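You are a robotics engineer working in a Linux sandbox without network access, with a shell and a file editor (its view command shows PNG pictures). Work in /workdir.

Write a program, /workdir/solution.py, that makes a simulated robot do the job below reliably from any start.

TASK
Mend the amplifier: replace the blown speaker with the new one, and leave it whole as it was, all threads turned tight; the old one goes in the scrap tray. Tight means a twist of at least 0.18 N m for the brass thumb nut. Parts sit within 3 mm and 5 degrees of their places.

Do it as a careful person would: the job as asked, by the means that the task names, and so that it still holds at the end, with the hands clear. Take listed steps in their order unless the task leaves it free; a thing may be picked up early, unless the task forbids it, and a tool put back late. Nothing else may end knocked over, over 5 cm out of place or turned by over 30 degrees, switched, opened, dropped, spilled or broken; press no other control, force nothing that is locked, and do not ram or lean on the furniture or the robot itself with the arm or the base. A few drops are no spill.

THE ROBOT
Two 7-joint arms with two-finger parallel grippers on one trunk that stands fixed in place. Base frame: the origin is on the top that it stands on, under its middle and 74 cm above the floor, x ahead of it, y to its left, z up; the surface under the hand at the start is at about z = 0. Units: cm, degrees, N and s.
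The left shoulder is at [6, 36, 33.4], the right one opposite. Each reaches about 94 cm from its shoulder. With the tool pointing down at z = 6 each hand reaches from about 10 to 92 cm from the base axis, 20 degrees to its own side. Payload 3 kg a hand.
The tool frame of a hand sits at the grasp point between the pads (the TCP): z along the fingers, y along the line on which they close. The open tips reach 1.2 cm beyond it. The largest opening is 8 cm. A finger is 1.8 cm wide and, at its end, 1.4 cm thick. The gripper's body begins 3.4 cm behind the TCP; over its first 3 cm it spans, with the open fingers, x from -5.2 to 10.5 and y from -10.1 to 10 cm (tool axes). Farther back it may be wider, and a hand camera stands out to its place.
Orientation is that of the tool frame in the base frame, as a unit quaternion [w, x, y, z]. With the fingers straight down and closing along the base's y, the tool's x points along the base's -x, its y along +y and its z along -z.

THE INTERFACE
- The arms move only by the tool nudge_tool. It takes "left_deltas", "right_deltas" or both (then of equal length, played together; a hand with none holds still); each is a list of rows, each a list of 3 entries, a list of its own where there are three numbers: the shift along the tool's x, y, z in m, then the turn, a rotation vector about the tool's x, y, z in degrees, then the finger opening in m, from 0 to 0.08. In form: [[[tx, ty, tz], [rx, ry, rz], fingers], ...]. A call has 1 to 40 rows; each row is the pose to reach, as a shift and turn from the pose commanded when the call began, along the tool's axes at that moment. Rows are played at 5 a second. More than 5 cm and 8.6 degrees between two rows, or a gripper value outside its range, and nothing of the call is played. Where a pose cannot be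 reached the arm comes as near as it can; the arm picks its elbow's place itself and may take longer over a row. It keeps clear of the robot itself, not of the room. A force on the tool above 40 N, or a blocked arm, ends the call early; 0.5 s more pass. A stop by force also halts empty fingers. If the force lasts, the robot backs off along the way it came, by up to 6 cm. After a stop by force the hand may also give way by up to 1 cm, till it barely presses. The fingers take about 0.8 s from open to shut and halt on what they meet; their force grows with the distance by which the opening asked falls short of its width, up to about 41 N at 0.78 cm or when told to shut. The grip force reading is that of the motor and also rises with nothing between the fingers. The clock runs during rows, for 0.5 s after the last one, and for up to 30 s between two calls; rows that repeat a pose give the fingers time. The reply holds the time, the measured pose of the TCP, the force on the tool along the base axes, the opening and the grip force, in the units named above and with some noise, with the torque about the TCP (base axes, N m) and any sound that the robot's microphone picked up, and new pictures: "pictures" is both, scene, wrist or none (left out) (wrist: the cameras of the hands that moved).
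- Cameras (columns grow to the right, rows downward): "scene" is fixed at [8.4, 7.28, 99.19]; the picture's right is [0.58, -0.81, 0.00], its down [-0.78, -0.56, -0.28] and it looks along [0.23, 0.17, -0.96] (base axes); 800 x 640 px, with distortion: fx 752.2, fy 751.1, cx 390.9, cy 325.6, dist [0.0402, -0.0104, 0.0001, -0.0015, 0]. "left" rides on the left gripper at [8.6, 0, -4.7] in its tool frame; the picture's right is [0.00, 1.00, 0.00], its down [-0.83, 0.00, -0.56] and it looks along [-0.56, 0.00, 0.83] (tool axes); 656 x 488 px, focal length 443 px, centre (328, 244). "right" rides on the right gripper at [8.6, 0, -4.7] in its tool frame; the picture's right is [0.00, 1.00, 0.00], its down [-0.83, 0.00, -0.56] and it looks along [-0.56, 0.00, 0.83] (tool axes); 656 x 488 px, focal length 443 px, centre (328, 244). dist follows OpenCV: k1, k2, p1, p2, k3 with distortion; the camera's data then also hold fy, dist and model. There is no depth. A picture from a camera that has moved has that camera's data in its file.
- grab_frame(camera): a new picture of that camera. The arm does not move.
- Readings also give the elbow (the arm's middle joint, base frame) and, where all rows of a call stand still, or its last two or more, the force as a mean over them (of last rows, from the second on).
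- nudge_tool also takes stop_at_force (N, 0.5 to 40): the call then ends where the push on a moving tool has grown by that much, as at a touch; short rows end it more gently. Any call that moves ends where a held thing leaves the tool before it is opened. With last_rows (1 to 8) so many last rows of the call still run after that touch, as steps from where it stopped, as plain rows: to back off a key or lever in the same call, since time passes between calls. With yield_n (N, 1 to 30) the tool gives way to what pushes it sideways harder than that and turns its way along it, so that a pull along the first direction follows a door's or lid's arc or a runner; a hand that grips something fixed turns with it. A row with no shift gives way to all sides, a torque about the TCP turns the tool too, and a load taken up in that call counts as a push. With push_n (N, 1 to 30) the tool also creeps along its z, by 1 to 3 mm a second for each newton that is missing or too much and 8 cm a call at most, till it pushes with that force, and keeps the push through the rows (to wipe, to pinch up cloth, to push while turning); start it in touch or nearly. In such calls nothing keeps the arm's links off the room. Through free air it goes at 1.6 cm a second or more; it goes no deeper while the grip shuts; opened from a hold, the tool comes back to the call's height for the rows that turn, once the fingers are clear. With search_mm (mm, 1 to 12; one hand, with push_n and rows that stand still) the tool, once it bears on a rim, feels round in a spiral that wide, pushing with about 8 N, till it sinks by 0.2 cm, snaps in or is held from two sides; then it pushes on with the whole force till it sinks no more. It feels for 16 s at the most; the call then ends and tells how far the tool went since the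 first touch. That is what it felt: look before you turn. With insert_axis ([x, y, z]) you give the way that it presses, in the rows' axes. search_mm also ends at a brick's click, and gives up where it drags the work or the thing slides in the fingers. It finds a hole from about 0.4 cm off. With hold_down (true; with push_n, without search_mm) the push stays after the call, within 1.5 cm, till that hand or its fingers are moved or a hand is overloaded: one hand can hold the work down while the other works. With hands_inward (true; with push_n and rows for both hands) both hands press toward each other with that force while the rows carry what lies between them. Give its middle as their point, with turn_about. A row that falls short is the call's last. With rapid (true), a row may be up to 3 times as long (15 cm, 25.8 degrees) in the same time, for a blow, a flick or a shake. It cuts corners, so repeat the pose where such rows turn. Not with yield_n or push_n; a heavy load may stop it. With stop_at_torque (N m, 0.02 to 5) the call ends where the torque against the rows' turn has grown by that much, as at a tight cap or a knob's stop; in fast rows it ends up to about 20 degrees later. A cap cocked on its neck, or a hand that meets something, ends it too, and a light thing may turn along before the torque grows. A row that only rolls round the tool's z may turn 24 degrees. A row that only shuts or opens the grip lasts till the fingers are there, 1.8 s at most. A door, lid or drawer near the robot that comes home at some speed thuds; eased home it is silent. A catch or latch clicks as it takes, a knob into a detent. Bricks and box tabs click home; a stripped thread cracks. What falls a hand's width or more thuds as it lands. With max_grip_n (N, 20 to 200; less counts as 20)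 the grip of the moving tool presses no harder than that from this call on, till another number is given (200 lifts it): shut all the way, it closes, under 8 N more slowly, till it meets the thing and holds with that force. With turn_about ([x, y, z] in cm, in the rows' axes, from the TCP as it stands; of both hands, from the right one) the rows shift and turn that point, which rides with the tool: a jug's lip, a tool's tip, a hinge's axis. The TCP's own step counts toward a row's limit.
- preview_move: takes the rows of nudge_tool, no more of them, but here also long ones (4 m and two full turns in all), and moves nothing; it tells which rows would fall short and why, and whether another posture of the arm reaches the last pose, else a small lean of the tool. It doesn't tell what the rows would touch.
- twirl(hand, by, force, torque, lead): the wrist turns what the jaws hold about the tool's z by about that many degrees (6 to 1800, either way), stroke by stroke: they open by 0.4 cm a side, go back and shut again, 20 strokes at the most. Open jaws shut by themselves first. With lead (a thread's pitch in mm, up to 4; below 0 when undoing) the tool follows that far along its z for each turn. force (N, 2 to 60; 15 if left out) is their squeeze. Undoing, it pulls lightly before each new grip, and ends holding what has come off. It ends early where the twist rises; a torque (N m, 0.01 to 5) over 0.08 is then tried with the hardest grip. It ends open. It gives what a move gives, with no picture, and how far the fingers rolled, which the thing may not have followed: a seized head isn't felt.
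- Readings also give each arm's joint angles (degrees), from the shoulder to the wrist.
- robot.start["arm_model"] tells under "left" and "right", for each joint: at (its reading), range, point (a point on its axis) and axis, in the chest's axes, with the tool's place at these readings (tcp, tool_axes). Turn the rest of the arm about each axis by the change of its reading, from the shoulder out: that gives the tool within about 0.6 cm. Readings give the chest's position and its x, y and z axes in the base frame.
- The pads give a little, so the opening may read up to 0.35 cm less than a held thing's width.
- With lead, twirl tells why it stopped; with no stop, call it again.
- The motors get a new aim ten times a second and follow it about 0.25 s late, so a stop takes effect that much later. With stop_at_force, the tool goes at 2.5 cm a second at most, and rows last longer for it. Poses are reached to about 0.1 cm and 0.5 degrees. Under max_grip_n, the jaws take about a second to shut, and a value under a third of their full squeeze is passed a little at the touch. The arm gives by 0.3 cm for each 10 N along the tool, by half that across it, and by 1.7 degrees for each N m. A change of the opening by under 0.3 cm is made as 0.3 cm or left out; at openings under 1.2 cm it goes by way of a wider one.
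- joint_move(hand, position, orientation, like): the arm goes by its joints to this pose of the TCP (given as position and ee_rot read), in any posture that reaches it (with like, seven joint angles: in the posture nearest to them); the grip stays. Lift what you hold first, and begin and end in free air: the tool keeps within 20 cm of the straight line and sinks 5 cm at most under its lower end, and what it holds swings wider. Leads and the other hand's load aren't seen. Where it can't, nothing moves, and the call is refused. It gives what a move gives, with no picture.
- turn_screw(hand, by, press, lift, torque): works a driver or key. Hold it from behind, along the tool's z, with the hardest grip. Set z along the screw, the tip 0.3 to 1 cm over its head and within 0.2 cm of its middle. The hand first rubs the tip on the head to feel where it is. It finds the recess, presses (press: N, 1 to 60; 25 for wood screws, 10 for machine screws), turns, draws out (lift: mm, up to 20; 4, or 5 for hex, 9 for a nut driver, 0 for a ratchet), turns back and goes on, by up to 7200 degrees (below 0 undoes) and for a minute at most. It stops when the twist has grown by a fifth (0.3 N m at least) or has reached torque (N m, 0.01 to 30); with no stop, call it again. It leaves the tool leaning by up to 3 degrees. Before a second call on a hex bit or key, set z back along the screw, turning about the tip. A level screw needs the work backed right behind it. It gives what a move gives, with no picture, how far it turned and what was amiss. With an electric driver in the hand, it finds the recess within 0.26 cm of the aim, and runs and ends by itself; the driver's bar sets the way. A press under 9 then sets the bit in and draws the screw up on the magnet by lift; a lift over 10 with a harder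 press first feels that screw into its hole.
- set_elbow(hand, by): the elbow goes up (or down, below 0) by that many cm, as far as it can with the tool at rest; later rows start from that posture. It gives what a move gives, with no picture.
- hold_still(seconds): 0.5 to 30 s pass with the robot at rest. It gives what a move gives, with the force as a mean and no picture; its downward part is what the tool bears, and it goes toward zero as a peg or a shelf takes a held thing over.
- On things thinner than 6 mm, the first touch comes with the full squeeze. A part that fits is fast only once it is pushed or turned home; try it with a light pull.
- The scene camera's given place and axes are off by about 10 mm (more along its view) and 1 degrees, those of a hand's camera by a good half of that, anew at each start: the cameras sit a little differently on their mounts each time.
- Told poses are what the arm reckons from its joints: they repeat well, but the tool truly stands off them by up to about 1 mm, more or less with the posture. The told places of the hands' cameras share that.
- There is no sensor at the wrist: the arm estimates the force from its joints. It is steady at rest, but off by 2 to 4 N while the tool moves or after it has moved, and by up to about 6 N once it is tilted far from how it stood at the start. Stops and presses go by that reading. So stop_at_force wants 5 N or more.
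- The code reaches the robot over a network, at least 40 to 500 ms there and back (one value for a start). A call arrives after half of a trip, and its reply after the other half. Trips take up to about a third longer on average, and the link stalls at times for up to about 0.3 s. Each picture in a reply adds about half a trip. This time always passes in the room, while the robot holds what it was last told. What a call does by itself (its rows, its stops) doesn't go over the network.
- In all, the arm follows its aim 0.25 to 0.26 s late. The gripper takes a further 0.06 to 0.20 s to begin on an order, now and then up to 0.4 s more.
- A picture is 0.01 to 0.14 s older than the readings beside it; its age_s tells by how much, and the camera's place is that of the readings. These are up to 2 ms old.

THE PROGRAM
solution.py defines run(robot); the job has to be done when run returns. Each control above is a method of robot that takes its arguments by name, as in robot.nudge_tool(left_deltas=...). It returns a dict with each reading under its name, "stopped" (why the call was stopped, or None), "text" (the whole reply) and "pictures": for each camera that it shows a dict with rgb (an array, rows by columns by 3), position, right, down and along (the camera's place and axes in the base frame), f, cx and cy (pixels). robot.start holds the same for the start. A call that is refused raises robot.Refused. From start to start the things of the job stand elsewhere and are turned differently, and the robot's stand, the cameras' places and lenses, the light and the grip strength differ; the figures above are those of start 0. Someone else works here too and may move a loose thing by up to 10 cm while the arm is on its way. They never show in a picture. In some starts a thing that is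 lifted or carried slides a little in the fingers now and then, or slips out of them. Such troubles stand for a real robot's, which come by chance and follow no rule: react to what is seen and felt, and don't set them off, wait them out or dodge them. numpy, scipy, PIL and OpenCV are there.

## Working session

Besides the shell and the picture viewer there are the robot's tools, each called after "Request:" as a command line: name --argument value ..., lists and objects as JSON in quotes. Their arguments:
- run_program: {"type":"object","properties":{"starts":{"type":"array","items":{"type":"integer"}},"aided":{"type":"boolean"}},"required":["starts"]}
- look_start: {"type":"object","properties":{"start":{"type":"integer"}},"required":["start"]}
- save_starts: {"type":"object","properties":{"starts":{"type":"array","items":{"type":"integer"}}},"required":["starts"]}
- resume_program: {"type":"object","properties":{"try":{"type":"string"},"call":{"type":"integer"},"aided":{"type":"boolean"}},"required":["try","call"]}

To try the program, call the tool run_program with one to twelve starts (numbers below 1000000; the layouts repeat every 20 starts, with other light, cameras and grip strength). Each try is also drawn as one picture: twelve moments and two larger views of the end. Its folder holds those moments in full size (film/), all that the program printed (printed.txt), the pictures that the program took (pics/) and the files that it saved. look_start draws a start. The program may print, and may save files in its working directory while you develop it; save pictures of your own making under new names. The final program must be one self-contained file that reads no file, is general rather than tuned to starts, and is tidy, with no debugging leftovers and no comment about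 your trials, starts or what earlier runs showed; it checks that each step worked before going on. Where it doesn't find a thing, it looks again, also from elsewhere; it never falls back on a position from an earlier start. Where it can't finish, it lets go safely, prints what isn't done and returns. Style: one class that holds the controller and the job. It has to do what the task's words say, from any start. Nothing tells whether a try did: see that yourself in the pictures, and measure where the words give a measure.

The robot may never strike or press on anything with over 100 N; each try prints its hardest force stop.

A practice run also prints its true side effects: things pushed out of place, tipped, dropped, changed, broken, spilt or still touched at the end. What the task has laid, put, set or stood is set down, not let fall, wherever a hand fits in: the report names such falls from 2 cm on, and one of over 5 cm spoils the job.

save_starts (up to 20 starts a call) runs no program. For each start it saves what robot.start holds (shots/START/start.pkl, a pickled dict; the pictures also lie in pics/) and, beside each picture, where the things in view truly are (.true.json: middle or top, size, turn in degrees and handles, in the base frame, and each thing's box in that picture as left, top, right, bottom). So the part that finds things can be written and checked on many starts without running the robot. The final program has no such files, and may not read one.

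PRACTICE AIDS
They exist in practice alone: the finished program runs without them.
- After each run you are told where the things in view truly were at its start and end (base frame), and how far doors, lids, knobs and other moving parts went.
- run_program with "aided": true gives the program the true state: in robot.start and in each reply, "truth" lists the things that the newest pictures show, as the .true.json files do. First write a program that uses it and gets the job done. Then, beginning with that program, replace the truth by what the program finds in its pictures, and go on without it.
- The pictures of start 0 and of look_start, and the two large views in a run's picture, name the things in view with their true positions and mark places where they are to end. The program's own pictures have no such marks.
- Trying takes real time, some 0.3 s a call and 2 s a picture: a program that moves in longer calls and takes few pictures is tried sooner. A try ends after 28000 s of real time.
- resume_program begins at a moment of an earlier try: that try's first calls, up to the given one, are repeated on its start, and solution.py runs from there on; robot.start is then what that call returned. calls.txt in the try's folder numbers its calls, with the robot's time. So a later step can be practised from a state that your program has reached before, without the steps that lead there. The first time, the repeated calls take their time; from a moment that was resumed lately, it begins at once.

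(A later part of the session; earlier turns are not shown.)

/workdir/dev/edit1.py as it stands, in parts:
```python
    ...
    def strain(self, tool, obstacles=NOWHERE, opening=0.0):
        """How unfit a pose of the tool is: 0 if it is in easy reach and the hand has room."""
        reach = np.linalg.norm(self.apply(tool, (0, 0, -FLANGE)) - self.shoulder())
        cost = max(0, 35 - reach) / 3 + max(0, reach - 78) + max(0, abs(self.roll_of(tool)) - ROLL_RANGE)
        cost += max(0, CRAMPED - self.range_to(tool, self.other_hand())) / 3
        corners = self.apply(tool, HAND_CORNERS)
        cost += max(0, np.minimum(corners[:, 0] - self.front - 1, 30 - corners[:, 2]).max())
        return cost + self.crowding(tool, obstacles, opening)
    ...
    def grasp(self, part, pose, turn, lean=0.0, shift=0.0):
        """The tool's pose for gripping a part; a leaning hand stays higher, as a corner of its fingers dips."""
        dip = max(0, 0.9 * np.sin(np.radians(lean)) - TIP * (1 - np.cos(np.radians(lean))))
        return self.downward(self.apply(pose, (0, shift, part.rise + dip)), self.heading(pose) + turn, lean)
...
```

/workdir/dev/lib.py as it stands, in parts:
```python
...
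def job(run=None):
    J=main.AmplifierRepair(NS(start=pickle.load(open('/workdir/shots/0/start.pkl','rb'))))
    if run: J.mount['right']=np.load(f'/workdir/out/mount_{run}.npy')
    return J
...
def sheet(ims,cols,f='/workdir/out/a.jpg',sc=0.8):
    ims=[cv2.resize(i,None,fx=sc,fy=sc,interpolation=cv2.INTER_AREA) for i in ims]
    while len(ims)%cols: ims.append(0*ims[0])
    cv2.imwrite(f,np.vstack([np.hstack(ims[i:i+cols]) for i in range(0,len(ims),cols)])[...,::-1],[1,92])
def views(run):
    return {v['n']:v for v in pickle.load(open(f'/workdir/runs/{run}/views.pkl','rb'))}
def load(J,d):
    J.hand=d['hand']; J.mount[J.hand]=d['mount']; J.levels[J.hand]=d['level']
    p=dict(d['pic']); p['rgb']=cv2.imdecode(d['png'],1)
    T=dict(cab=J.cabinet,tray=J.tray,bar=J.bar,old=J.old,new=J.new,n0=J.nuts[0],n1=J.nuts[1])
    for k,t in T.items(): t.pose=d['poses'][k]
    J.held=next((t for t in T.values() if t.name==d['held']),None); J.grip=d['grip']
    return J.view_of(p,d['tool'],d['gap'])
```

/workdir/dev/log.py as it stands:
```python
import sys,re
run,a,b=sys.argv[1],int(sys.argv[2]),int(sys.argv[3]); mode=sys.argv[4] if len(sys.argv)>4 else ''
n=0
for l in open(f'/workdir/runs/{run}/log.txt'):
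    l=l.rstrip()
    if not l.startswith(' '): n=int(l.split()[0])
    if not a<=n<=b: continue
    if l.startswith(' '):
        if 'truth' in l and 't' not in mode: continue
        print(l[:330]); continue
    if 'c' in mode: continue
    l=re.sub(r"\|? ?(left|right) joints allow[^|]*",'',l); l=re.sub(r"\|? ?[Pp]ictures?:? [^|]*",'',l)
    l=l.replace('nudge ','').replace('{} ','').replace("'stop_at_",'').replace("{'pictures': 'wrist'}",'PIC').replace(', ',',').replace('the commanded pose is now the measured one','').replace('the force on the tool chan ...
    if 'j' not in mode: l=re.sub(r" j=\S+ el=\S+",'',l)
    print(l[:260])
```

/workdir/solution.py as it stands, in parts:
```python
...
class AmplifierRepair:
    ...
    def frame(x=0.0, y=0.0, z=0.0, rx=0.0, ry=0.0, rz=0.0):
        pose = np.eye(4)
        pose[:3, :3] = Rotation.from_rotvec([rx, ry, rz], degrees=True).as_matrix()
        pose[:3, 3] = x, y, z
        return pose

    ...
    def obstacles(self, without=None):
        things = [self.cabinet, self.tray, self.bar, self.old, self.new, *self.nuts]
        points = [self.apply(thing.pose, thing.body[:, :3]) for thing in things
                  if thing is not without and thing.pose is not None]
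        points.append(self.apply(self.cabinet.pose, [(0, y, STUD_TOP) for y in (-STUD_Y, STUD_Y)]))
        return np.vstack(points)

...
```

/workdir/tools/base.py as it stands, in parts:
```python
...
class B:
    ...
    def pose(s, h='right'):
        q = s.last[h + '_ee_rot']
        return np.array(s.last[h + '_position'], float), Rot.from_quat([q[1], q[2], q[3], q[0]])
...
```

```bash
cd /workdir && cat > dev/t_map.py <<'EOF'
import sys; sys.path.insert(0,'dev')
from lib import *
for r,k in (('027_start3',213),('027_start7',280)):
    V=views(r); n=min((n for n in V if n>=k)); J=job(); v=load(J,V[n]); J.front=47; nut=J.nuts[0 if r.endswith('3') else 1]
    ob=J.obstacles(nut)
    print(r); 
    for x in np.arange(6.5,-5,-1.0):
        print('%4.1f'%x,' '.join('%3d'%min(J.strain(J.grasp(nut,J.cabinet.pose@J.frame(x,y,1.2),t,*g),ob,nut.open) for t in range(0,360,10) for g in nut.awkward_grips) for y in np.arange(9,-9.1,-1)))
EOF
python dev/t_map.py; python dev/log.py 027_start3 213 221 t | sed -E "s/\('(new spe|clamp b|blown s)'[^)]*\),? ?//g; s/ M=\S+//" | cut -c1-200 | grep -v "PIC\|STEP"; python dev/log.py 027_start7 233 240 t | sed -E "s/\('(new spe|clamp b|blown s)'[^)]*\),? ?//g; s/ M=\S+//" | cut -c1-200 | grep -v "PIC\|STEP";  python dev/log.py 027_start2 156 170 t | sed -E "s/\('(new spe|clamp b|blown s)'[^)]*\),? ?//g; s/ M=\S+//" | cut -c1-200 | grep -v "PIC\|STEP"
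python - <<'EOF'
import sys; sys.path.insert(0,'dev')
from lib import *
ims=[]
for r,k in (('027_start3',213),('027_start2',164),('027_start7',282)):
    V=views(r); n=min((n for n in V if n>=k)); J=job(); v=load(J,V[n]); im=np.clip(v.image*1.3,0,255).astype(np.uint8)
    ims.append(im[0:420,120:560])
sheet(ims,3,sc=1)
EOF
```

```text
027_start3
 6.5  15  16  13  10  10   9   9  11  11  13  11  11   9   9  10  10  13  16  15
 5.5  12  10  11  11   6   2   2   2   2   2   2   2   2   2   6   9  10  10  11
 4.5  16  17  13  10   2   1   1   1   1   1   1   1   1   1   1   9  13  16  15
 3.5  13  14  10   9   2   2   2   1   1   1   1   1   1   1   1   8   9  13  12
 2.5   8  12  17  10   6   2   2   2   1   1   1   1   1   1   5   9  15  11   6
 1.5  15  16  22  17  13   6   2   2   2   2   1   1   1   5  11  15  20  14  13
 0.5  25  22  25  22  15   9   2   2   2   2   2   1   1   8  14  20  23  19  23
-0.5  26  22  25  22  16  10   3   3   2   2   2   2   2   8  14  20  23  19  23
-1.5  20  25  25  25  14   7   3   3   3   3   2   2   2   5  12  23  22  23  17
-2.5  21  25  23  17   7   3   3   3   3   3   2   2   2   2   5  15  20  22  18
-3.5  19  20  20  16   6   4   4   3   3   3   3   2   2   2   3  14  18  17  15
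-4.5  19  17  19  19  13   6   6   6   6   5   5   5   5   4  11  16  16  14  15
027_start7
 6.5  15  16  13  10  10   9   9  11  11  13  11  11   9   9  10  10  13  16  15
 5.5  12  10  11  11   6   4   4   4   4   2   4   4   4   4   6   9  10  10  11
 4.5  16  17  13  10   3   5   7   6   4   1   8   5   6   5   1   9  13  16  15
 3.5  13  14  10   9   5  13  10   9   9   9   9   9  13   9   3   8   9  13  12
 2.5   8  12  17  15  10   9   9   7   5   6   4   8   6   6   8  11  15  11   6
 1.5  15  16  21  22  17  12   3   9  12  14  10   5   3  10  12  17  20  14  13
 0.5  25  22  25  22  26  18  10  13  16  17  14  10   8  19  20  20  23  19  23
-0.5  26  22  25  23  27  21  13  16  16  16  15  12  11  21  21  20  23  20  23
-1.5  20  25  25  26  22  12   4  12  14  17  13   7   5  14  20  23  22  23  17
-2.5  22  25  23  20  18  19  13  14  14  16  11   9  13  17  18  15  20  22  18
-3.5  19  21  21  16  10  16  11  18  15  13  12  14  15  11   9  14  18  17  15
-4.5  19  18  19  19  14  15  11  16   7   5  12  13  15   9  11  16  16  14  15
213 t=485.0 r n=1 p=[34.8,15.92,12.22] F=[1.0,0.4,-1.2] gap=0.0 g=0.0 stops so far: 1,the hardest at 40 N
214 t=486.7 r n=5 p=[36.63,14.19,26.25] F=[0.6,1.3,-0.8] gap=0.0 g=0.1 stops so far: 1,the hardest at 40 N
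   # truth [('brass t', [24.1, -8.0, 1.5], -137.0, 0), ('brass t', [33.1, 14.4, 2.7], -14.0, 180), ('practic', [33.0, 21.8, 4.9], -92.0, 0)]
   # spot thumb nut True [33.16 14.38  2.19][-0. -0. -0.] ['0.95/64', '1.00/64']
216 t=494.1 r n=26 p=[33.08,14.43,12.24] F=[1.1,-0.1,0.5] gap=3.59 g=0.1 stops so far: 1,the hardest at 40 N
217 t=496.1 r n=6 {force': 12} p=[33.13,14.37,10.11] F=[0.9,0.1,1.3] gap=3.59 g=0.1 stops so far: 1,the hardest at 40 N
   # truth [('brass t', [24.1, -8.0, 1.5], -137.0, 0), ('brass t', [33.1, 14.4, 2.7], -14.0, 180), ('practic', [33.0, 21.8, 4.9], -92.0, 0)]
219 t=499.3 r n=15 {force': 8} p=[33.22,14.42,8.75] F=[1.3,-0.5,0.5] gap=3.59 g=0.1 stops so far: 1,the hardest at 40 N | stopped in row 6 (right hand): the force on the tool changed by as much as was
220 t=500.6 r n=12 {force': 8} p=[33.21,14.42,8.75] F=[0.5,0.3,1.2] gap=3.59 g=0.1 stops so far: 1,the hardest at 40 N | stopped in row 2 (right hand): the force on the tool changed by as much as was 
221 t=502.1 r n=3 p=[33.21,14.42,14.79] F=[1.1,0.2,-0.8] gap=3.59 g=0.1 stops so far: 1,the hardest at 40 N
   # TROUBLE LookupError('the fingers missed the thumb nut')
233 t=489.3 r n=10 p=[24.11,-8.9,12.27] F=[0.2,0.9,-0.4] gap=3.63 g=0.1
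234 t=491.9 r n=10 {force': 12} p=[24.11,-8.84,8.42] F=[-0.6,-0.4,0.0] gap=3.63 g=0.1
   # truth [('brass t', [24.1, -8.9, 1.5], 118.0, 0), ('brass t', [26.2, -5.0, 1.5], -169.0, 0), ('practic', [32.6, 18.9, 4.9], -90.0, 0)]
   # spot thumb nut True [24.11 -8.99  1.01][   0.3    0.1 -129.7] ['1.00/64']
236 t=496.6 r n=16 {force': 8} p=[24.2,-9.06,2.36] F=[0.3,0.2,-0.1] gap=3.63 g=0.1
237 t=497.8 r n=1 p=[24.2,-9.05,2.36] F=[0.6,0.3,0.2] gap=1.55 g=0.1
238 t=499.0 r n=1 p=[24.2,-9.05,2.35] F=[0.5,0.4,0.2] gap=3.63 g=0.1
239 t=500.3 r n=3 p=[24.18,-9.04,8.38] F=[0.4,0.0,-0.2] gap=3.63 g=0.1
   # TROUBLE LookupError('the fingers missed the thumb nut')
240 t=501.4 r n=2 p=[24.14,-9.0,12.24] F=[0.1,0.0,-0.4] gap=3.63 g=0.0
156 t=343.1 r n=8 {force': 7} p=[37.28,-3.21,5.75] F=[-0.3,-0.3,-1.6] gap=5.34 g=41.8 stopped in row 8 (right hand): the force on the tool changed by as much as was asked; the commanded pose now lies 
157 t=344.1 r n=1 p=[37.32,-3.3,5.75] F=[-0.5,-0.7,0.9] gap=6.54 g=0.1
158 t=345.8 r n=5 p=[37.25,-3.34,11.75] F=[-0.3,-0.1,0.6] gap=6.54 g=0.1
   # truth [('brass t', [24.3, -8.1, 1.5], 88.0, 0), ('brass t', [27.5, 10.4, 2.7], -72.0, 0), ('practic', [32.7, 18.9, 4.9], -90.0, 0)]
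   # spot blown speaker True [37.34 -3.28  1.32][ 0.  -0.4  0.3] ['0.87/119']
160 t=349.5 r n=8 p=[27.52,10.45,12.17] F=[0.3,0.6,-0.4] gap=0.0 g=28.4
161 t=353.5 r n=17 {force': 12} p=[27.51,10.39,5.5] F=[-0.4,1.1,-0.6] gap=0.0 g=28.6
162 t=355.0 r n=8 {force': 5} p=[27.53,10.4,5.46] F=[-0.9,1.3,-0.8] gap=0.0 g=28.8 stopped in row 3 (right hand): the force on the tool changed by as much as was asked; the commanded pose now lies on 
163 t=356.3 r n=3 p=[27.5,10.34,11.37] F=[0.1,1.6,1.0] gap=0.0 g=28.5
   # TROUBLE LookupError('the thumb nut lay where the fingers could not take it')
164 t=357.1 r n=1 p=[27.64,10.33,12.28] F=[0.0,1.0,1.2] gap=0.0 g=28.0
165 t=359.7 r n=9 p=[29.72,14.22,26.19] F=[-0.7,-0.7,-1.5] gap=0.0 g=28.5
   # truth [('brass t', [24.3, -8.1, 1.5], 88.0, 0), ('brass t', [27.5, 10.4, 2.7], -72.0, 0), ('practic', [32.7, 18.9, 4.9], -90.0, 0)]
   # spot thumb nut True [27.52 10.35  2.26][-0. -0.  0.] ['0.97/64']
167 t=364.0 r n=9 p=[27.61,10.32,12.13] F=[0.0,-0.1,-0.1] gap=0.0 g=28.8
168 t=368.1 r n=17 {force': 12} p=[27.43,10.43,5.49] F=[0.9,1.9,0.7] gap=0.0 g=28.8
169 t=369.5 r n=8 {force': 5} p=[27.55,10.44,5.42] F=[0.7,2.6,0.7] gap=0.0 g=28.6 stopped in row 3 (right hand): the force on the tool changed by as much as was asked; the commanded pose now lies on t
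170 t=370.8 r n=3 p=[27.52,10.38,11.45] F=[0.3,1.4,-0.2] gap=0.0 g=28.8
   # TROUBLE LookupError('the thumb nut lay where the fingers could not take it')
```

View /workdir/out/a.jpg

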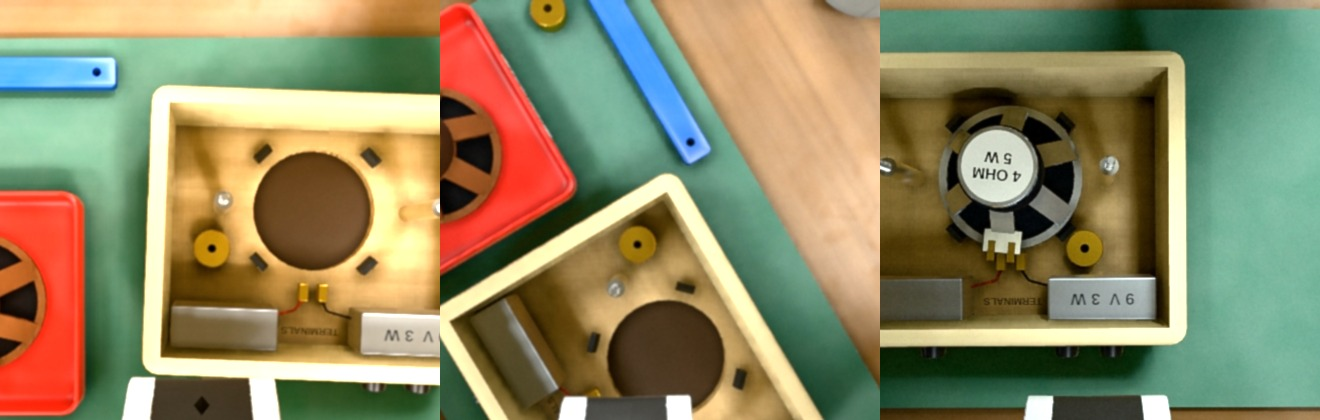

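```bash
cd /workdir; wc -l main.py; sed -n 1,420p main.py
```

```text
1225 main.py
"""Replaces the blown speaker of the amplifier with the new one.

Things are found by fitting their outlines to the edges in the hand cameras' pictures.
Lengths are in cm and angles in degrees; a pose is a 4 x 4 matrix in the base frame.
"""
from itertools import chain, product
from types import SimpleNamespace

import cv2
import numpy as np
from scipy.optimize import least_squares
from scipy.spatial.transform import Rotation

# How the colour changes across an edge, from a thing's inside to its outside.
BRIGHTER, DARKER, ANY = (1 / 3, 1 / 3, 1 / 3), (-1 / 3, -1 / 3, -1 / 3), (0, 0, 0)
BLUER, REDDER, GREENER, LESS_BLUE = (-1, 0, 1), (1, 0, -1), (-1, 1, 0), (0, 0, -1)

# The amplifier, measured from the middle of the speaker's seat at the level of the work board.
FLOOR, BAR_LEVEL, NUT_LEVEL, THREAD_START, STUD_TOP = 1.2, 6.2, 7.1, 7.7, 8.1
STUD_Y, PITCH = 6.8, 0.1
BOARD, TRAY_FLOOR, HIGHEST = 0.9, 0.4, 8.3

# The hand, in the tool frame.
CAMERA_AT, CAMERA_LEAN = np.array([8.6, 0, -4.7]), 34.2
TIP, PALM, FLANGE = 1.2, 3.4, 20.7
# Blocks of its body and a box round them all: from and to which x, to which y, and from how far behind the TCP.
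HAND_BLOCKS = [(-1.8, 1.8, 10.1, PALM), (-3.0, 3.0, 10.1, 5.5), (-5.2, 8, 1.8, 4.45), (6.5, 10.5, 1.8, PALM)]
HAND_BOX = (-5.2, 10.5, 10.1, 3.0)
HAND_CORNERS = [(x, y, -PALM) for x in (-5.2, 10.5) for y in (-10.1, 10.1)] + [
    (x, y, -FLANGE) for x in (-5, 5) for y in (-5, 5)]
STROKE, ROLL_RANGE, WRIST_MIDDLE, REST_HEIGHT = 270, 145, -45, 38
# Nearer to its shoulder than this, an upright hand needs the elbow swung inward by so much.
CRAMPED, SWING = 32.5, 50
UP, NOWHERE = np.array([0.0, 0.0, 1.0]), np.empty((0, 3))

# How freely a fit may change x, y, z and the turns about them.
LOOSE = np.array([1.0, 1.0, 0.3, 1.0, 1.0, 5.0])
STEADY = np.array([0.25, 0.25, 0.05, 0.2, 0.2, 0.6])
IN_HAND = np.array([0.3, 0.3, 0.2, 2.0, 2.0, 3.0])
UNCALIBRATED = np.array([1.0, 1.0, 1.0, 1.5, 1.5, 3.0])

HOVER, ATTEMPTS, TIGHT, CROWDED, WIDE = 6.0, 12, 0.22, 4, 3
# Offsets along the tool's x and y to try when a hole does not slip over its stud.
OFFSETS = [(0, 0)] + [(side * radius * np.cos(angle), side * radius * np.sin(angle))
                      for radius, count in ((0.13, 2), (0.25, 4))
                      for angle in np.linspace(0, np.pi, count, endpoint=False) for side in (1, -1)]


class AmplifierRepair:
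    """Controls the two arms and does the job."""

    def __init__(self, robot):
        self.robot = robot
        self.reading = robot.start
        self.hand = self.worker = 'right'
        self.opening = {hand: min(8.0, robot.start[hand + '_finger_gap']) for hand in ('left', 'right')}
        self.swing = {'left': 0, 'right': 0}
        self.mount = {}
        self.levels = {}
        self.held = None
        self.grip = None
        self.idle_force = 0.0
        self.wary = False
        self.board = None
        self.front = np.inf
        self.to_do = []
        self.make_things()

    # ------------------------------------------------------------------ geometry

    @staticmethod
    def frame(x=0.0, y=0.0, z=0.0, rx=0.0, ry=0.0, rz=0.0):
        pose = np.eye(4)
        pose[:3, :3] = Rotation.from_rotvec([rx, ry, rz], degrees=True).as_matrix()
        pose[:3, 3] = x, y, z
        return pose

    @staticmethod
    def apply(pose, points):
        return np.asarray(points) @ pose[:3, :3].T + pose[:3, 3]

    @staticmethod
    def heading(pose):
        return np.degrees(np.arctan2(-pose[0, 1], pose[1, 1]))

    @staticmethod
    def tilt(pose):
        return np.degrees(np.arccos(min(1.0, abs(pose[2, 2]))))

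    @staticmethod
    def wrap(angle, period=360):
        return (angle + period / 2) % period - period / 2

    def upright(self, pose):
        return self.frame(*pose[:3, 3], rz=self.heading(pose))

    def downward(self, position, yaw, lean=0.0):
        """The tool's pose with the fingers down, leaning toward the side away from the camera."""
        return self.frame(*position, rz=yaw) @ self.frame(ry=180 + lean)

    # ------------------------------------------------------------------ outlines
    # A row of an outline: x, y, top, foot, outward normal (2), slope, edge radius, colour change (3).
    # Where a side faces the camera, its edge is seen at the foot, otherwise at the top.

    @staticmethod
    def circle(radius, top, foot, change, count, y=0.0, rounded=0.0):
        angles = np.linspace(0, 2 * np.pi, count, endpoint=False)
        return np.array([[radius * c, y + radius * s, top, foot, c, s, 0, rounded, *change]
                         for c, s in zip(np.cos(angles), np.sin(angles))])

    @staticmethod
    def line(start, end, change, count, depth=0.0, rounded=0.0):
        """A straight edge whose outside lies to the right."""
        dx, dy, dz = np.subtract(end, start) / np.hypot(end[0] - start[0], end[1] - start[1])
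        return np.array([[x, y, z, z - depth, dy, -dx, dz, rounded, *change]
                         for x, y, z in np.linspace(start, end, count)])

    def box(self, near, far, half, top, foot, change, corner, spacing, rounded=0.0):
        sides = [((far, corner - half), (far, half - corner)), ((far - corner, half), (near + corner, half)),
                 ((near, half - corner), (near, corner - half)), ((near + corner, -half), (far - corner, -half))]
        return np.vstack([self.line((*a, top), (*b, top), change, max(5, int(np.hypot(*np.subtract(a, b)) / spacing)),
                                    top - foot, rounded) for a, b in sides])

    @staticmethod
    def moved(outline, angle=0.0, lift=0.0):
        turn = Rotation.from_euler('z', angle, degrees=True).as_matrix()[:2, :2]
        return np.c_[outline[:, :2] @ turn.T, outline[:, 2:4] + lift, outline[:, 4:6] @ turn.T, outline[:, 6:]]

    def make_things(self):
        """Describes each thing: its outline, a coarser one to search with, and how it is gripped.

        Lifts are the heights to search at, and roam is how far from the board a lost part is looked for.
        Awkward grips (a lean, a shift along the part and a lift) are for when a plain grip has no room.
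        """
        def thing(name, **details):
            usual = dict(pose=None, place=None, located=False, magnet=False, toppled=False, shapes=[{}],
                         lifts=(0, 5.6), roam=30, body=details['sketch'])
            return SimpleNamespace(name=name, **{**usual, **details})

        bar = self.box(-1.11, 1.11, 8.17, 0.9, 0, REDDER, 0.5, 0.5, 0.07)
        holes = [self.circle(-0.315, 0.9, 0.9, LESS_BLUE, 16, y) for y in (-STUD_Y, STUD_Y)]
        self.bar = thing('clamp bar', outline=np.vstack([bar, *holes]), sketch=bar[::2], step=0.5, period=180,
                         rise=1.4, width=2.13, open=3.6, squeeze=1.0,
                         awkward_grips=list(product((0, -12, 40), (0, -3, 3, -6, 6), [0])))

        nut = self.circle(1.285, 1.2, 0, BLUER, 48, rounded=0.08)
        face = [[1.285 * np.sin(a), 0.6, 1.285 * (1 + np.cos(a)), 1.285 * (1 - np.cos(a)), 0, 1, 0, 0, *BLUER]
                for a in np.linspace(-1, 1, 12)]
        wheel = np.vstack([face, self.line((1.285, -0.45, 2.57), (1.285, 0.45, 2.57), BLUER, 8, 2.57, 1.285)])
        wheel = np.vstack([wheel, self.moved(wheel, 180)])
        on_face = dict(outline=np.vstack([nut, self.circle(-0.31, 1.2, 1.2, DARKER, 16)]), sketch=nut[::2], period=0,
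                       toppled=False, lifts=(0, 5.6), roam=12)
        on_rim = dict(outline=wheel, sketch=wheel[::2], period=180, toppled=True, lifts=(0,), roam=4)
        self.nuts = [thing('thumb nut', **on_face, shapes=[on_face, on_rim], step=0.25, rise=1.5, width=2.4, open=3.6,
                           squeeze=1.5, awkward_grips=[(0, 0, 0.55), (-12, 0, 0.25)], stud=y, on_stud=True)
                     for y in (-STUD_Y, STUD_Y)]

        rim = self.box(-5.9, 9.9, 10.4, 6.6, 6.6, BRIGHTER, 0.5, 0.5)
        walls = self.box(-7.085, 11.085, 11.585, 6.6, 0, GREENER, 1.2, 0.9, 0.5)
        outside = self.box(-7.085, 11.085, 11.585, 6.6, 0, ANY, 0.2, 0.5)
        electronics = self.line((7, -10, 4), (7, 10, 4), ANY, 40)
        self.cabinet = thing('cabinet', outline=np.vstack([rim, walls]), sketch=np.vstack([rim[::5], walls[::3]]),
                             step=0.8, period=360, lifts=(0, -1, 1), roam=None,
                             body=np.vstack([rim, outside, self.moved(outside[::2], lift=-5.4), electronics]))

        tray = self.box(-8, 8, 8, 2.2, 0, GREENER, 1.5, 0.8, 0.3)
        self.tray = thing('scrap tray', outline=tray, sketch=tray[::2], step=0.8, period=90, lifts=(0,),
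                          roam=None, body=self.box(-8, 8, 8, 2.2, 0, ANY, 0.3, 0.4))

        cap = self.circle(2.475, 5, 5, DARKER, 36)
        window = np.vstack([self.circle(4.56, 0.45, 0.45, BRIGHTER, 72)[4:9],
                            self.line((4.3, 0.81, 0.98), (3.0, 0.81, 2.23), DARKER, 5),
                            self.moved(self.line((3.0, -0.81, 2.23), (4.3, -0.81, 0.98), DARKER, 5), 60)])
        windows = np.vstack([self.moved(window, 60 * k) for k in range(6)])
        speaker = np.vstack([cap, windows, self.circle(5.15, 0.45, 0, ANY, 36)[2:-1]])
        self.old, self.new = (thing(name, outline=speaker, sketch=np.vstack([cap[::2], windows[::2]]), body=speaker,
                                    step=0.4, period=60, magnet=True, rise=4.45, width=5.4, open=7.4, squeeze=0.0,
                                    awkward_grips=[(34, 0, 0)]) for name in ('blown speaker', 'new speaker'))
        block = self.box(3.8, 5.4, 1.31, 1.2, 1.2, DARKER, 0.15, 0.2)
        self.terminal = block[(block[:, 0] < 4.6) & (abs(block[:, 1]) > 0.85)]

    def is_nut(self, thing):
        return any(thing is nut for nut in self.nuts)

    # ------------------------------------------------------------------ vision

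    def view_of(self, picture, tool, gap):
        axes = np.array([picture['right'], picture['down'], picture['along']], float).T
        told = np.eye(4)
        told[:3, :3], told[:3, 3] = Rotation.from_matrix(axes).as_matrix(), self.apply(tool, CAMERA_AT)
        image = cv2.GaussianBlur(picture['rgb'].astype(np.float32), (0, 0), 0.7)
        return SimpleNamespace(image=image, log=np.log(cv2.GaussianBlur(image, (0, 0), 1.0) + 15), told=told,
                               camera=told @ self.frame(*self.mount.get(self.hand, np.zeros(6))),
                               f=picture['f'], centre=np.array([picture['cx'], picture['cy']]),
                               tool=tool, gap=gap)

    @staticmethod
    def project(view, points, camera=None):
        camera = view.camera if camera is None else camera
        local = (points - camera[:3, 3]) @ camera[:3, :3]
        return local[..., :2] / np.maximum(local[..., 2:], 0.5) * view.f + view.centre

    @staticmethod
    def sight(view, pose):
        line = (pose - view.camera)[:3, 3]
        return line / np.linalg.norm(line)

    @staticmethod
    def sample(image, pixels):
        """The nearest pixels' values, and which of them lie in the picture."""
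        index = np.floor(pixels).astype(int)
        kept = np.clip(index, 2, np.array(image.shape[1::-1]) - 3)
        return image[kept[..., 1], kept[..., 0]], (kept == index).all(-1)

    def unhidden(self, view, thing):
        """The part of the picture where neither the fingers nor another held thing is in the way."""
        solids = [self.apply(view.tool, [(x, side * (view.gap / 2 + y), z) for x in (-1, 1)
                                         for y, z in ((0, TIP), (1.5, TIP), (0, -PALM), (3.2, -PALM))])
                  for side in (-1, 1)]
        if self.held is not None and self.held is not thing:
            rows = self.held.outline
            solids.append(self.apply(view.tool @ self.grip, np.vstack([rows[:, [0, 1, 2]], rows[:, [0, 1, 3]]])))
        mask = np.ones(view.image.shape[:2], np.uint8)
        for solid in solids:
            cv2.fillConvexPoly(mask, cv2.convexHull(self.project(view, solid).astype(np.int32)), 0)
        return cv2.erode(mask, np.ones((11, 11), np.uint8))

    def edge_points(self, view, thing, outline, pose):
        """The outline's points as this view sees them, in the thing's frame, and which a magnet doesn't hide."""
        eye = self.apply(np.linalg.inv(pose), view.camera[:3, 3])
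        normals, radius = outline[:, 4:6], outline[:, 7]
        slant = np.arctan2(((eye[:2] - outline[:, :2]) * normals).sum(1), eye[2] - outline[:, 2])
        heights = np.where(slant > 0, outline[:, 3] + radius, outline[:, 2] - radius) - radius * np.sin(slant)
        points = np.c_[outline[:, :2] - normals * (radius * (1 - np.cos(slant)))[:, None], heights]
        clear = np.ones(len(points), bool)
        for level in (3.0, 3.9, 4.8) if thing.magnet else ():
            passing = points + (eye - points) * ((level - heights) / (eye[2] - heights))[:, None]
            clear &= (heights > level) | (np.hypot(passing[:, 0], passing[:, 1]) > 2.85)
        return points, clear

    def scores(self, view, mask, outline, pose, shifts, probe):
        """How well the colour changes across the outline agree with the picture, for each shift."""
        normals = outline[:, 4:6] @ pose[:3, :2].T
        tops = self.apply(pose, outline[:, :3] - outline[:, 7:8] * UP) + shifts[:, None]
        facing = ((view.camera[:3, 3] - tops) * normals).sum(-1) > 0
        points = tops + (facing * (outline[:, 3] - outline[:, 2] + 2 * outline[:, 7]))[..., None] * pose[:3, 2]
        outer, inner = (self.project(view, points + side * probe * normals) for side in (1, -1))
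        change = ((self.sample(view.log, outer)[0] - self.sample(view.log, inner)[0]) * outline[:, 8:]).sum(-1)
        free, inside = self.sample(mask, (outer + inner) / 2)
        seen = inside & (free > 0)
        return (np.tanh(change / 0.3) * seen).sum(1) / np.maximum(seen.sum(1), 0.7 * len(outline))

    def search(self, view, thing, pose, span, turn, step):
        """The best poses on a grid round the given one, within span cm and turn degrees."""
        mask = self.unhidden(view, thing)
        grid = step * np.arange(-int(span / step), int(span / step) + 1)
        shifts = np.array([(x, y, 0) for x in grid for y in grid])
        if span > WIDE:
            if thing.roam and self.board is not None:
                shifts = shifts[self.off_board(pose[:3, 3] + shifts) < thing.roam]
                shifts[:, 2] = self.ground(pose[:3, 3] + shifts) - self.level
            shifts = shifts[self.sample(mask, self.project(view, pose[:3, 3] + shifts))[1]]
        if not len(shifts):
            return []
        outline = thing.sketch if step >= thing.step else thing.outline
        turn = min(turn, thing.period / 2)
        notch = np.degrees(1.3 * step / np.hypot(*outline[:, :2].T).max())
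        angles = np.linspace(-turn, turn, 2 * int(np.ceil(turn / notch)) + 1)
        table = np.array([self.scores(view, mask, outline, pose @ self.frame(rz=angle), shifts, 0.7 * step)
                          for angle in angles])
        found = []
        for _ in range(4 if span > WIDE else 1):
            i, j = np.unravel_index(table.argmax(), table.shape)
            found.append(self.frame(*shifts[j]) @ pose @ self.frame(rz=angles[i]))
            table[:, np.linalg.norm(shifts - shifts[j], axis=1) < 2] = -1
        return found

    def edges(self, view, mask, thing, outline, pose, reach):
        """Looks for each outline point's edge up to reach pixels to either side of it."""
        local, clear = self.edge_points(view, thing, outline, pose)
        pixels = self.project(view, self.apply(pose, local))
        along = np.c_[-outline[:, 5], outline[:, 4], outline[:, 6]]
        tangents = self.project(view, self.apply(pose, local + 0.01 * along)) - pixels
        tangents /= np.linalg.norm(tangents, axis=1, keepdims=True) + 1e-9
        normals = np.c_[-tangents[:, 1], tangents[:, 0]]
        steps = np.arange(-reach - 1.5, reach + 1.6, 0.5)
        profile = 0
        for side in (-1.5, 0, 1.5):
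            at = (pixels + side * tangents - 0.5)[:, None] + steps[:, None] * normals[:, None]
            profile = profile + cv2.remap(view.image, at.astype(np.float32), None, cv2.INTER_LINEAR,
                                          borderMode=cv2.BORDER_REPLICATE) / 3
        slope = profile[:, 2:] - profile[:, :-2]
        strength = np.where(outline[:, 8:].any(1, keepdims=True), (slope * outline[:, None, 8:]).sum(-1),
                            np.linalg.norm(slope, axis=-1) / 1.7)
        peak = strength[:, 1:-1].argmax(1) + 1
        before, top, after = (strength[np.arange(len(peak)), peak + k] for k in (-1, 0, 1))
        shift = steps[peak + 1] + 0.25 * (before - after) / np.minimum(before - 2 * top + after, -1e-6)
        free, inside = self.sample(mask, pixels)
        seen = clear & inside & (free > 0)
        hit = seen & (top > 2.5) & (top >= before) & (top >= after)
        return SimpleNamespace(view=view, points=local[hit], pixels=(pixels + shift[:, None] * normals)[hit],
                               normals=normals[hit], seen=seen.sum())

    def misses(self, edges, pose, camera=None):
        pixels = self.project(edges.view, self.apply(pose, edges.points), camera)
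        return ((pixels - edges.pixels) * edges.normals).sum(1)

    @staticmethod
    def soften(misses, scale):
        """Residuals in which stray edges count little."""
        return np.sign(misses) * np.sqrt(np.log1p((misses / scale) ** 2))

    def fit(self, view, thing, pose, slack, sigma):
        """Refines a pose that is within slack cm; sigma tells how freely each of its six values may change."""
        outline, mask = thing.outline, self.unhidden(view, thing)
        distance = np.median(np.linalg.norm(self.apply(pose, outline[:, :3]) - view.camera[:3, 3], axis=1))
        pixel = distance / view.f
        change = np.zeros(6)
        for reach in np.round(np.geomspace(max(3.0, slack / pixel), 2.0, 4)):
            edges = self.edges(view, mask, thing, outline, pose @ self.frame(*change), reach)
            scale = max(0.8, reach / 4)
            change = least_squares(
                lambda c: np.r_[0.5 * self.soften(self.misses(edges, pose @ self.frame(*c)), scale), c / sigma],
                change, x_scale=sigma, max_nfev=12).x
        pose = pose @ self.frame(*change)
        close = (abs(self.misses(edges, pose)) < 1.0 + 0.015 / pixel).sum()
        return SimpleNamespace(pose=pose, edges=edges, share=close / max(edges.seen, 0.3 * len(outline)))

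    def is_itself(self, view, thing, pose):
        """Tells a thing from others of its shape: by a speaker's label, a nut's brass or the other nut's place."""
        patch = self.circle(1.8, 5, 5, ANY, 24) if thing.magnet else self.circle(0.45, 1.3, 1.3, ANY, 24)
        colours = self.sample(view.log, self.project(view, self.apply(pose, patch[:, :3])))[0]
        red, yellow = np.median(colours[:, :2] - colours[:, 1:], axis=0)
        if thing.magnet:
            return (red > 0.6) == (thing is self.old)
        if thing.toppled and (red > 0.42 or yellow < 0.55):
            return False
        return not (self.is_nut(thing) and any(
            np.linalg.norm(np.cross((nut.pose - pose)[:3, 3], self.sight(view, pose))) < 1.5
            for nut in self.nuts if nut is not thing))

    def with_terminal(self, view, speaker, pose):
        """The speaker's pose turned to the spoke that bears the terminal block, or None if that doesn't show."""
        mask = self.unhidden(view, speaker)
        poses = [pose @ self.frame(rz=60 * k) for k in range(6)]
        marks = np.array([self.scores(view, mask, self.terminal, each, np.zeros((1, 3)), 0.2)[0] for each in poses])
        best, second = np.sort(marks)[:-3:-1]
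        return poses[marks.argmax()] if best > 0.5 and best - second > 0.25 else None

    def spot(self, view, thing, guess, span, turn, sigma=LOOSE):
        """Looks for a thing in one picture. Notes its pose and returns the fit, or None."""
        poses = (self.search(view, thing, rough, thing.step, 2, thing.step / 3)[0]
                 for lift in (thing.lifts if span > 2 else (0,))
                 for rough in self.search(view, thing, self.raised(guess, lift), span, turn, thing.step))
        best, share = None, 0.7 if span > WIDE else 0.5
        for pose in chain(poses, [guess]):
            fit = self.fit(view, thing, pose, thing.step / 2, sigma)
            if fit.share > share and self.is_itself(view, thing, fit.pose):
                best, share = fit, fit.share
            if share > 0.8:
                break
        if best is None:
            return None
        pose = self.with_terminal(view, thing, best.pose) if thing is self.new and turn > 30 else best.pose
        thing.pose, thing.located = best.pose if pose is None else pose, pose is not None
        return best if thing.located else None

    def spot_cabinet(self, view):
        """Follows the small shifts of the cabinet; False if it isn't where it was."""
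        standing = self.frame(*self.cabinet.pose[:2, 3], self.level, rz=self.heading(self.cabinet.pose))
        fit = self.fit(view, self.cabinet, standing, 0.3, STEADY)
        if fit.share > 0.45:
            self.cabinet.pose = fit.pose
        return fit.share > 0.45

    def measure_grip(self, view):
        """Notes how the held part lies in the fingers; False if that doesn't show."""
        part, expected = self.held, view.tool @ self.grip
        fits = [self.fit(view, part, expected, 0.15, IN_HAND)]
        for drop in (0.0, 0.4, -0.4, 0.8, 1.2, 1.6):
            if drop < 0.5 or max(fit.share for fit in fits) < 0.65:
                pose = self.search(view, part, self.raised(expected, -drop), 0.9, 8, 0.12)[0]
                fits.append(self.fit(view, part, pose, 0.2, IN_HAND))
        best = max(fits, key=lambda fit: fit.share - 0.2 * np.linalg.norm((fit.pose - expected)[:3, 3]))
        if best.share < 0.55:
            return False
        pose = self.upright(best.pose) if self.tilt(best.pose) < 2 else best.pose
        if self.is_nut(part):  # so small a thing tells its distance poorly
            sight = self.sight(view, pose)
            pose = self.frame(*(sight * ((expected - pose)[:3, 3] @ sight))) @ pose
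        self.grip = np.linalg.inv(view.tool) @ pose
        return True

    def board_in_scene(self):
        """The middle of what the scene camera shows of the green board, or None."""
        picture = self.robot.start['pictures']['scene']
        view = self.view_of(picture, np.eye(4), 0)
        view.camera[:3, 3] = picture['position']
        points = np.array([(x, y, BOARD) for x in range(10, 80) for y in range(-60, 61)])
        colours, inside = self.sample(view.log, self.project(view, points))
        green = inside & (colours[:, 1] - colours[:, 0] > 0.2) & (colours[:, 1] > colours[:, 2] - 0.05)
        return np.median(points[green], axis=0) if green.sum() > 100 else None

    def map_board(self, view):
        """Notes, on a 1 cm grid round the cabinet, where the board is bare but for the new speaker."""
        def hue(points):
            colours, inside = self.sample(view.log, self.project(view, self.apply(self.cabinet.pose, points)))
            return colours[..., 1:] - colours[..., :1], inside

        green = np.median(hue(self.box(-9, 13, 13.5, 0, 0, ANY, 0, 1.0)[:, :3])[0], axis=0)
        grid = np.array([[(x, y, 0) for y in range(-40, 41)] for x in range(-40, 41)])
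        hues, inside = hue(grid)
        bare = inside & (np.linalg.norm(hues - green, axis=-1) < 0.3)
        bare = cv2.morphologyEx(bare.astype(np.uint8), cv2.MORPH_OPEN, np.ones((3, 3), np.uint8))
        whole = cv2.fillConvexPoly(bare.copy(), cv2.convexHull(cv2.findNonZero(bare)), 1)
        bare |= whole & (np.linalg.norm(self.apply(self.cabinet.pose, grid) - self.new.pose[:3, 3], axis=-1) < 9)
        self.board = SimpleNamespace(bare=bare, away=cv2.distanceTransform(1 - whole, cv2.DIST_L2, 3),
                                     pose=self.upright(self.cabinet.pose) @ self.frame(-40.5, -40.5))
        self.front = np.percentile(self.apply(self.cabinet.pose, grid[bare > 0])[:, 0], 99)
```

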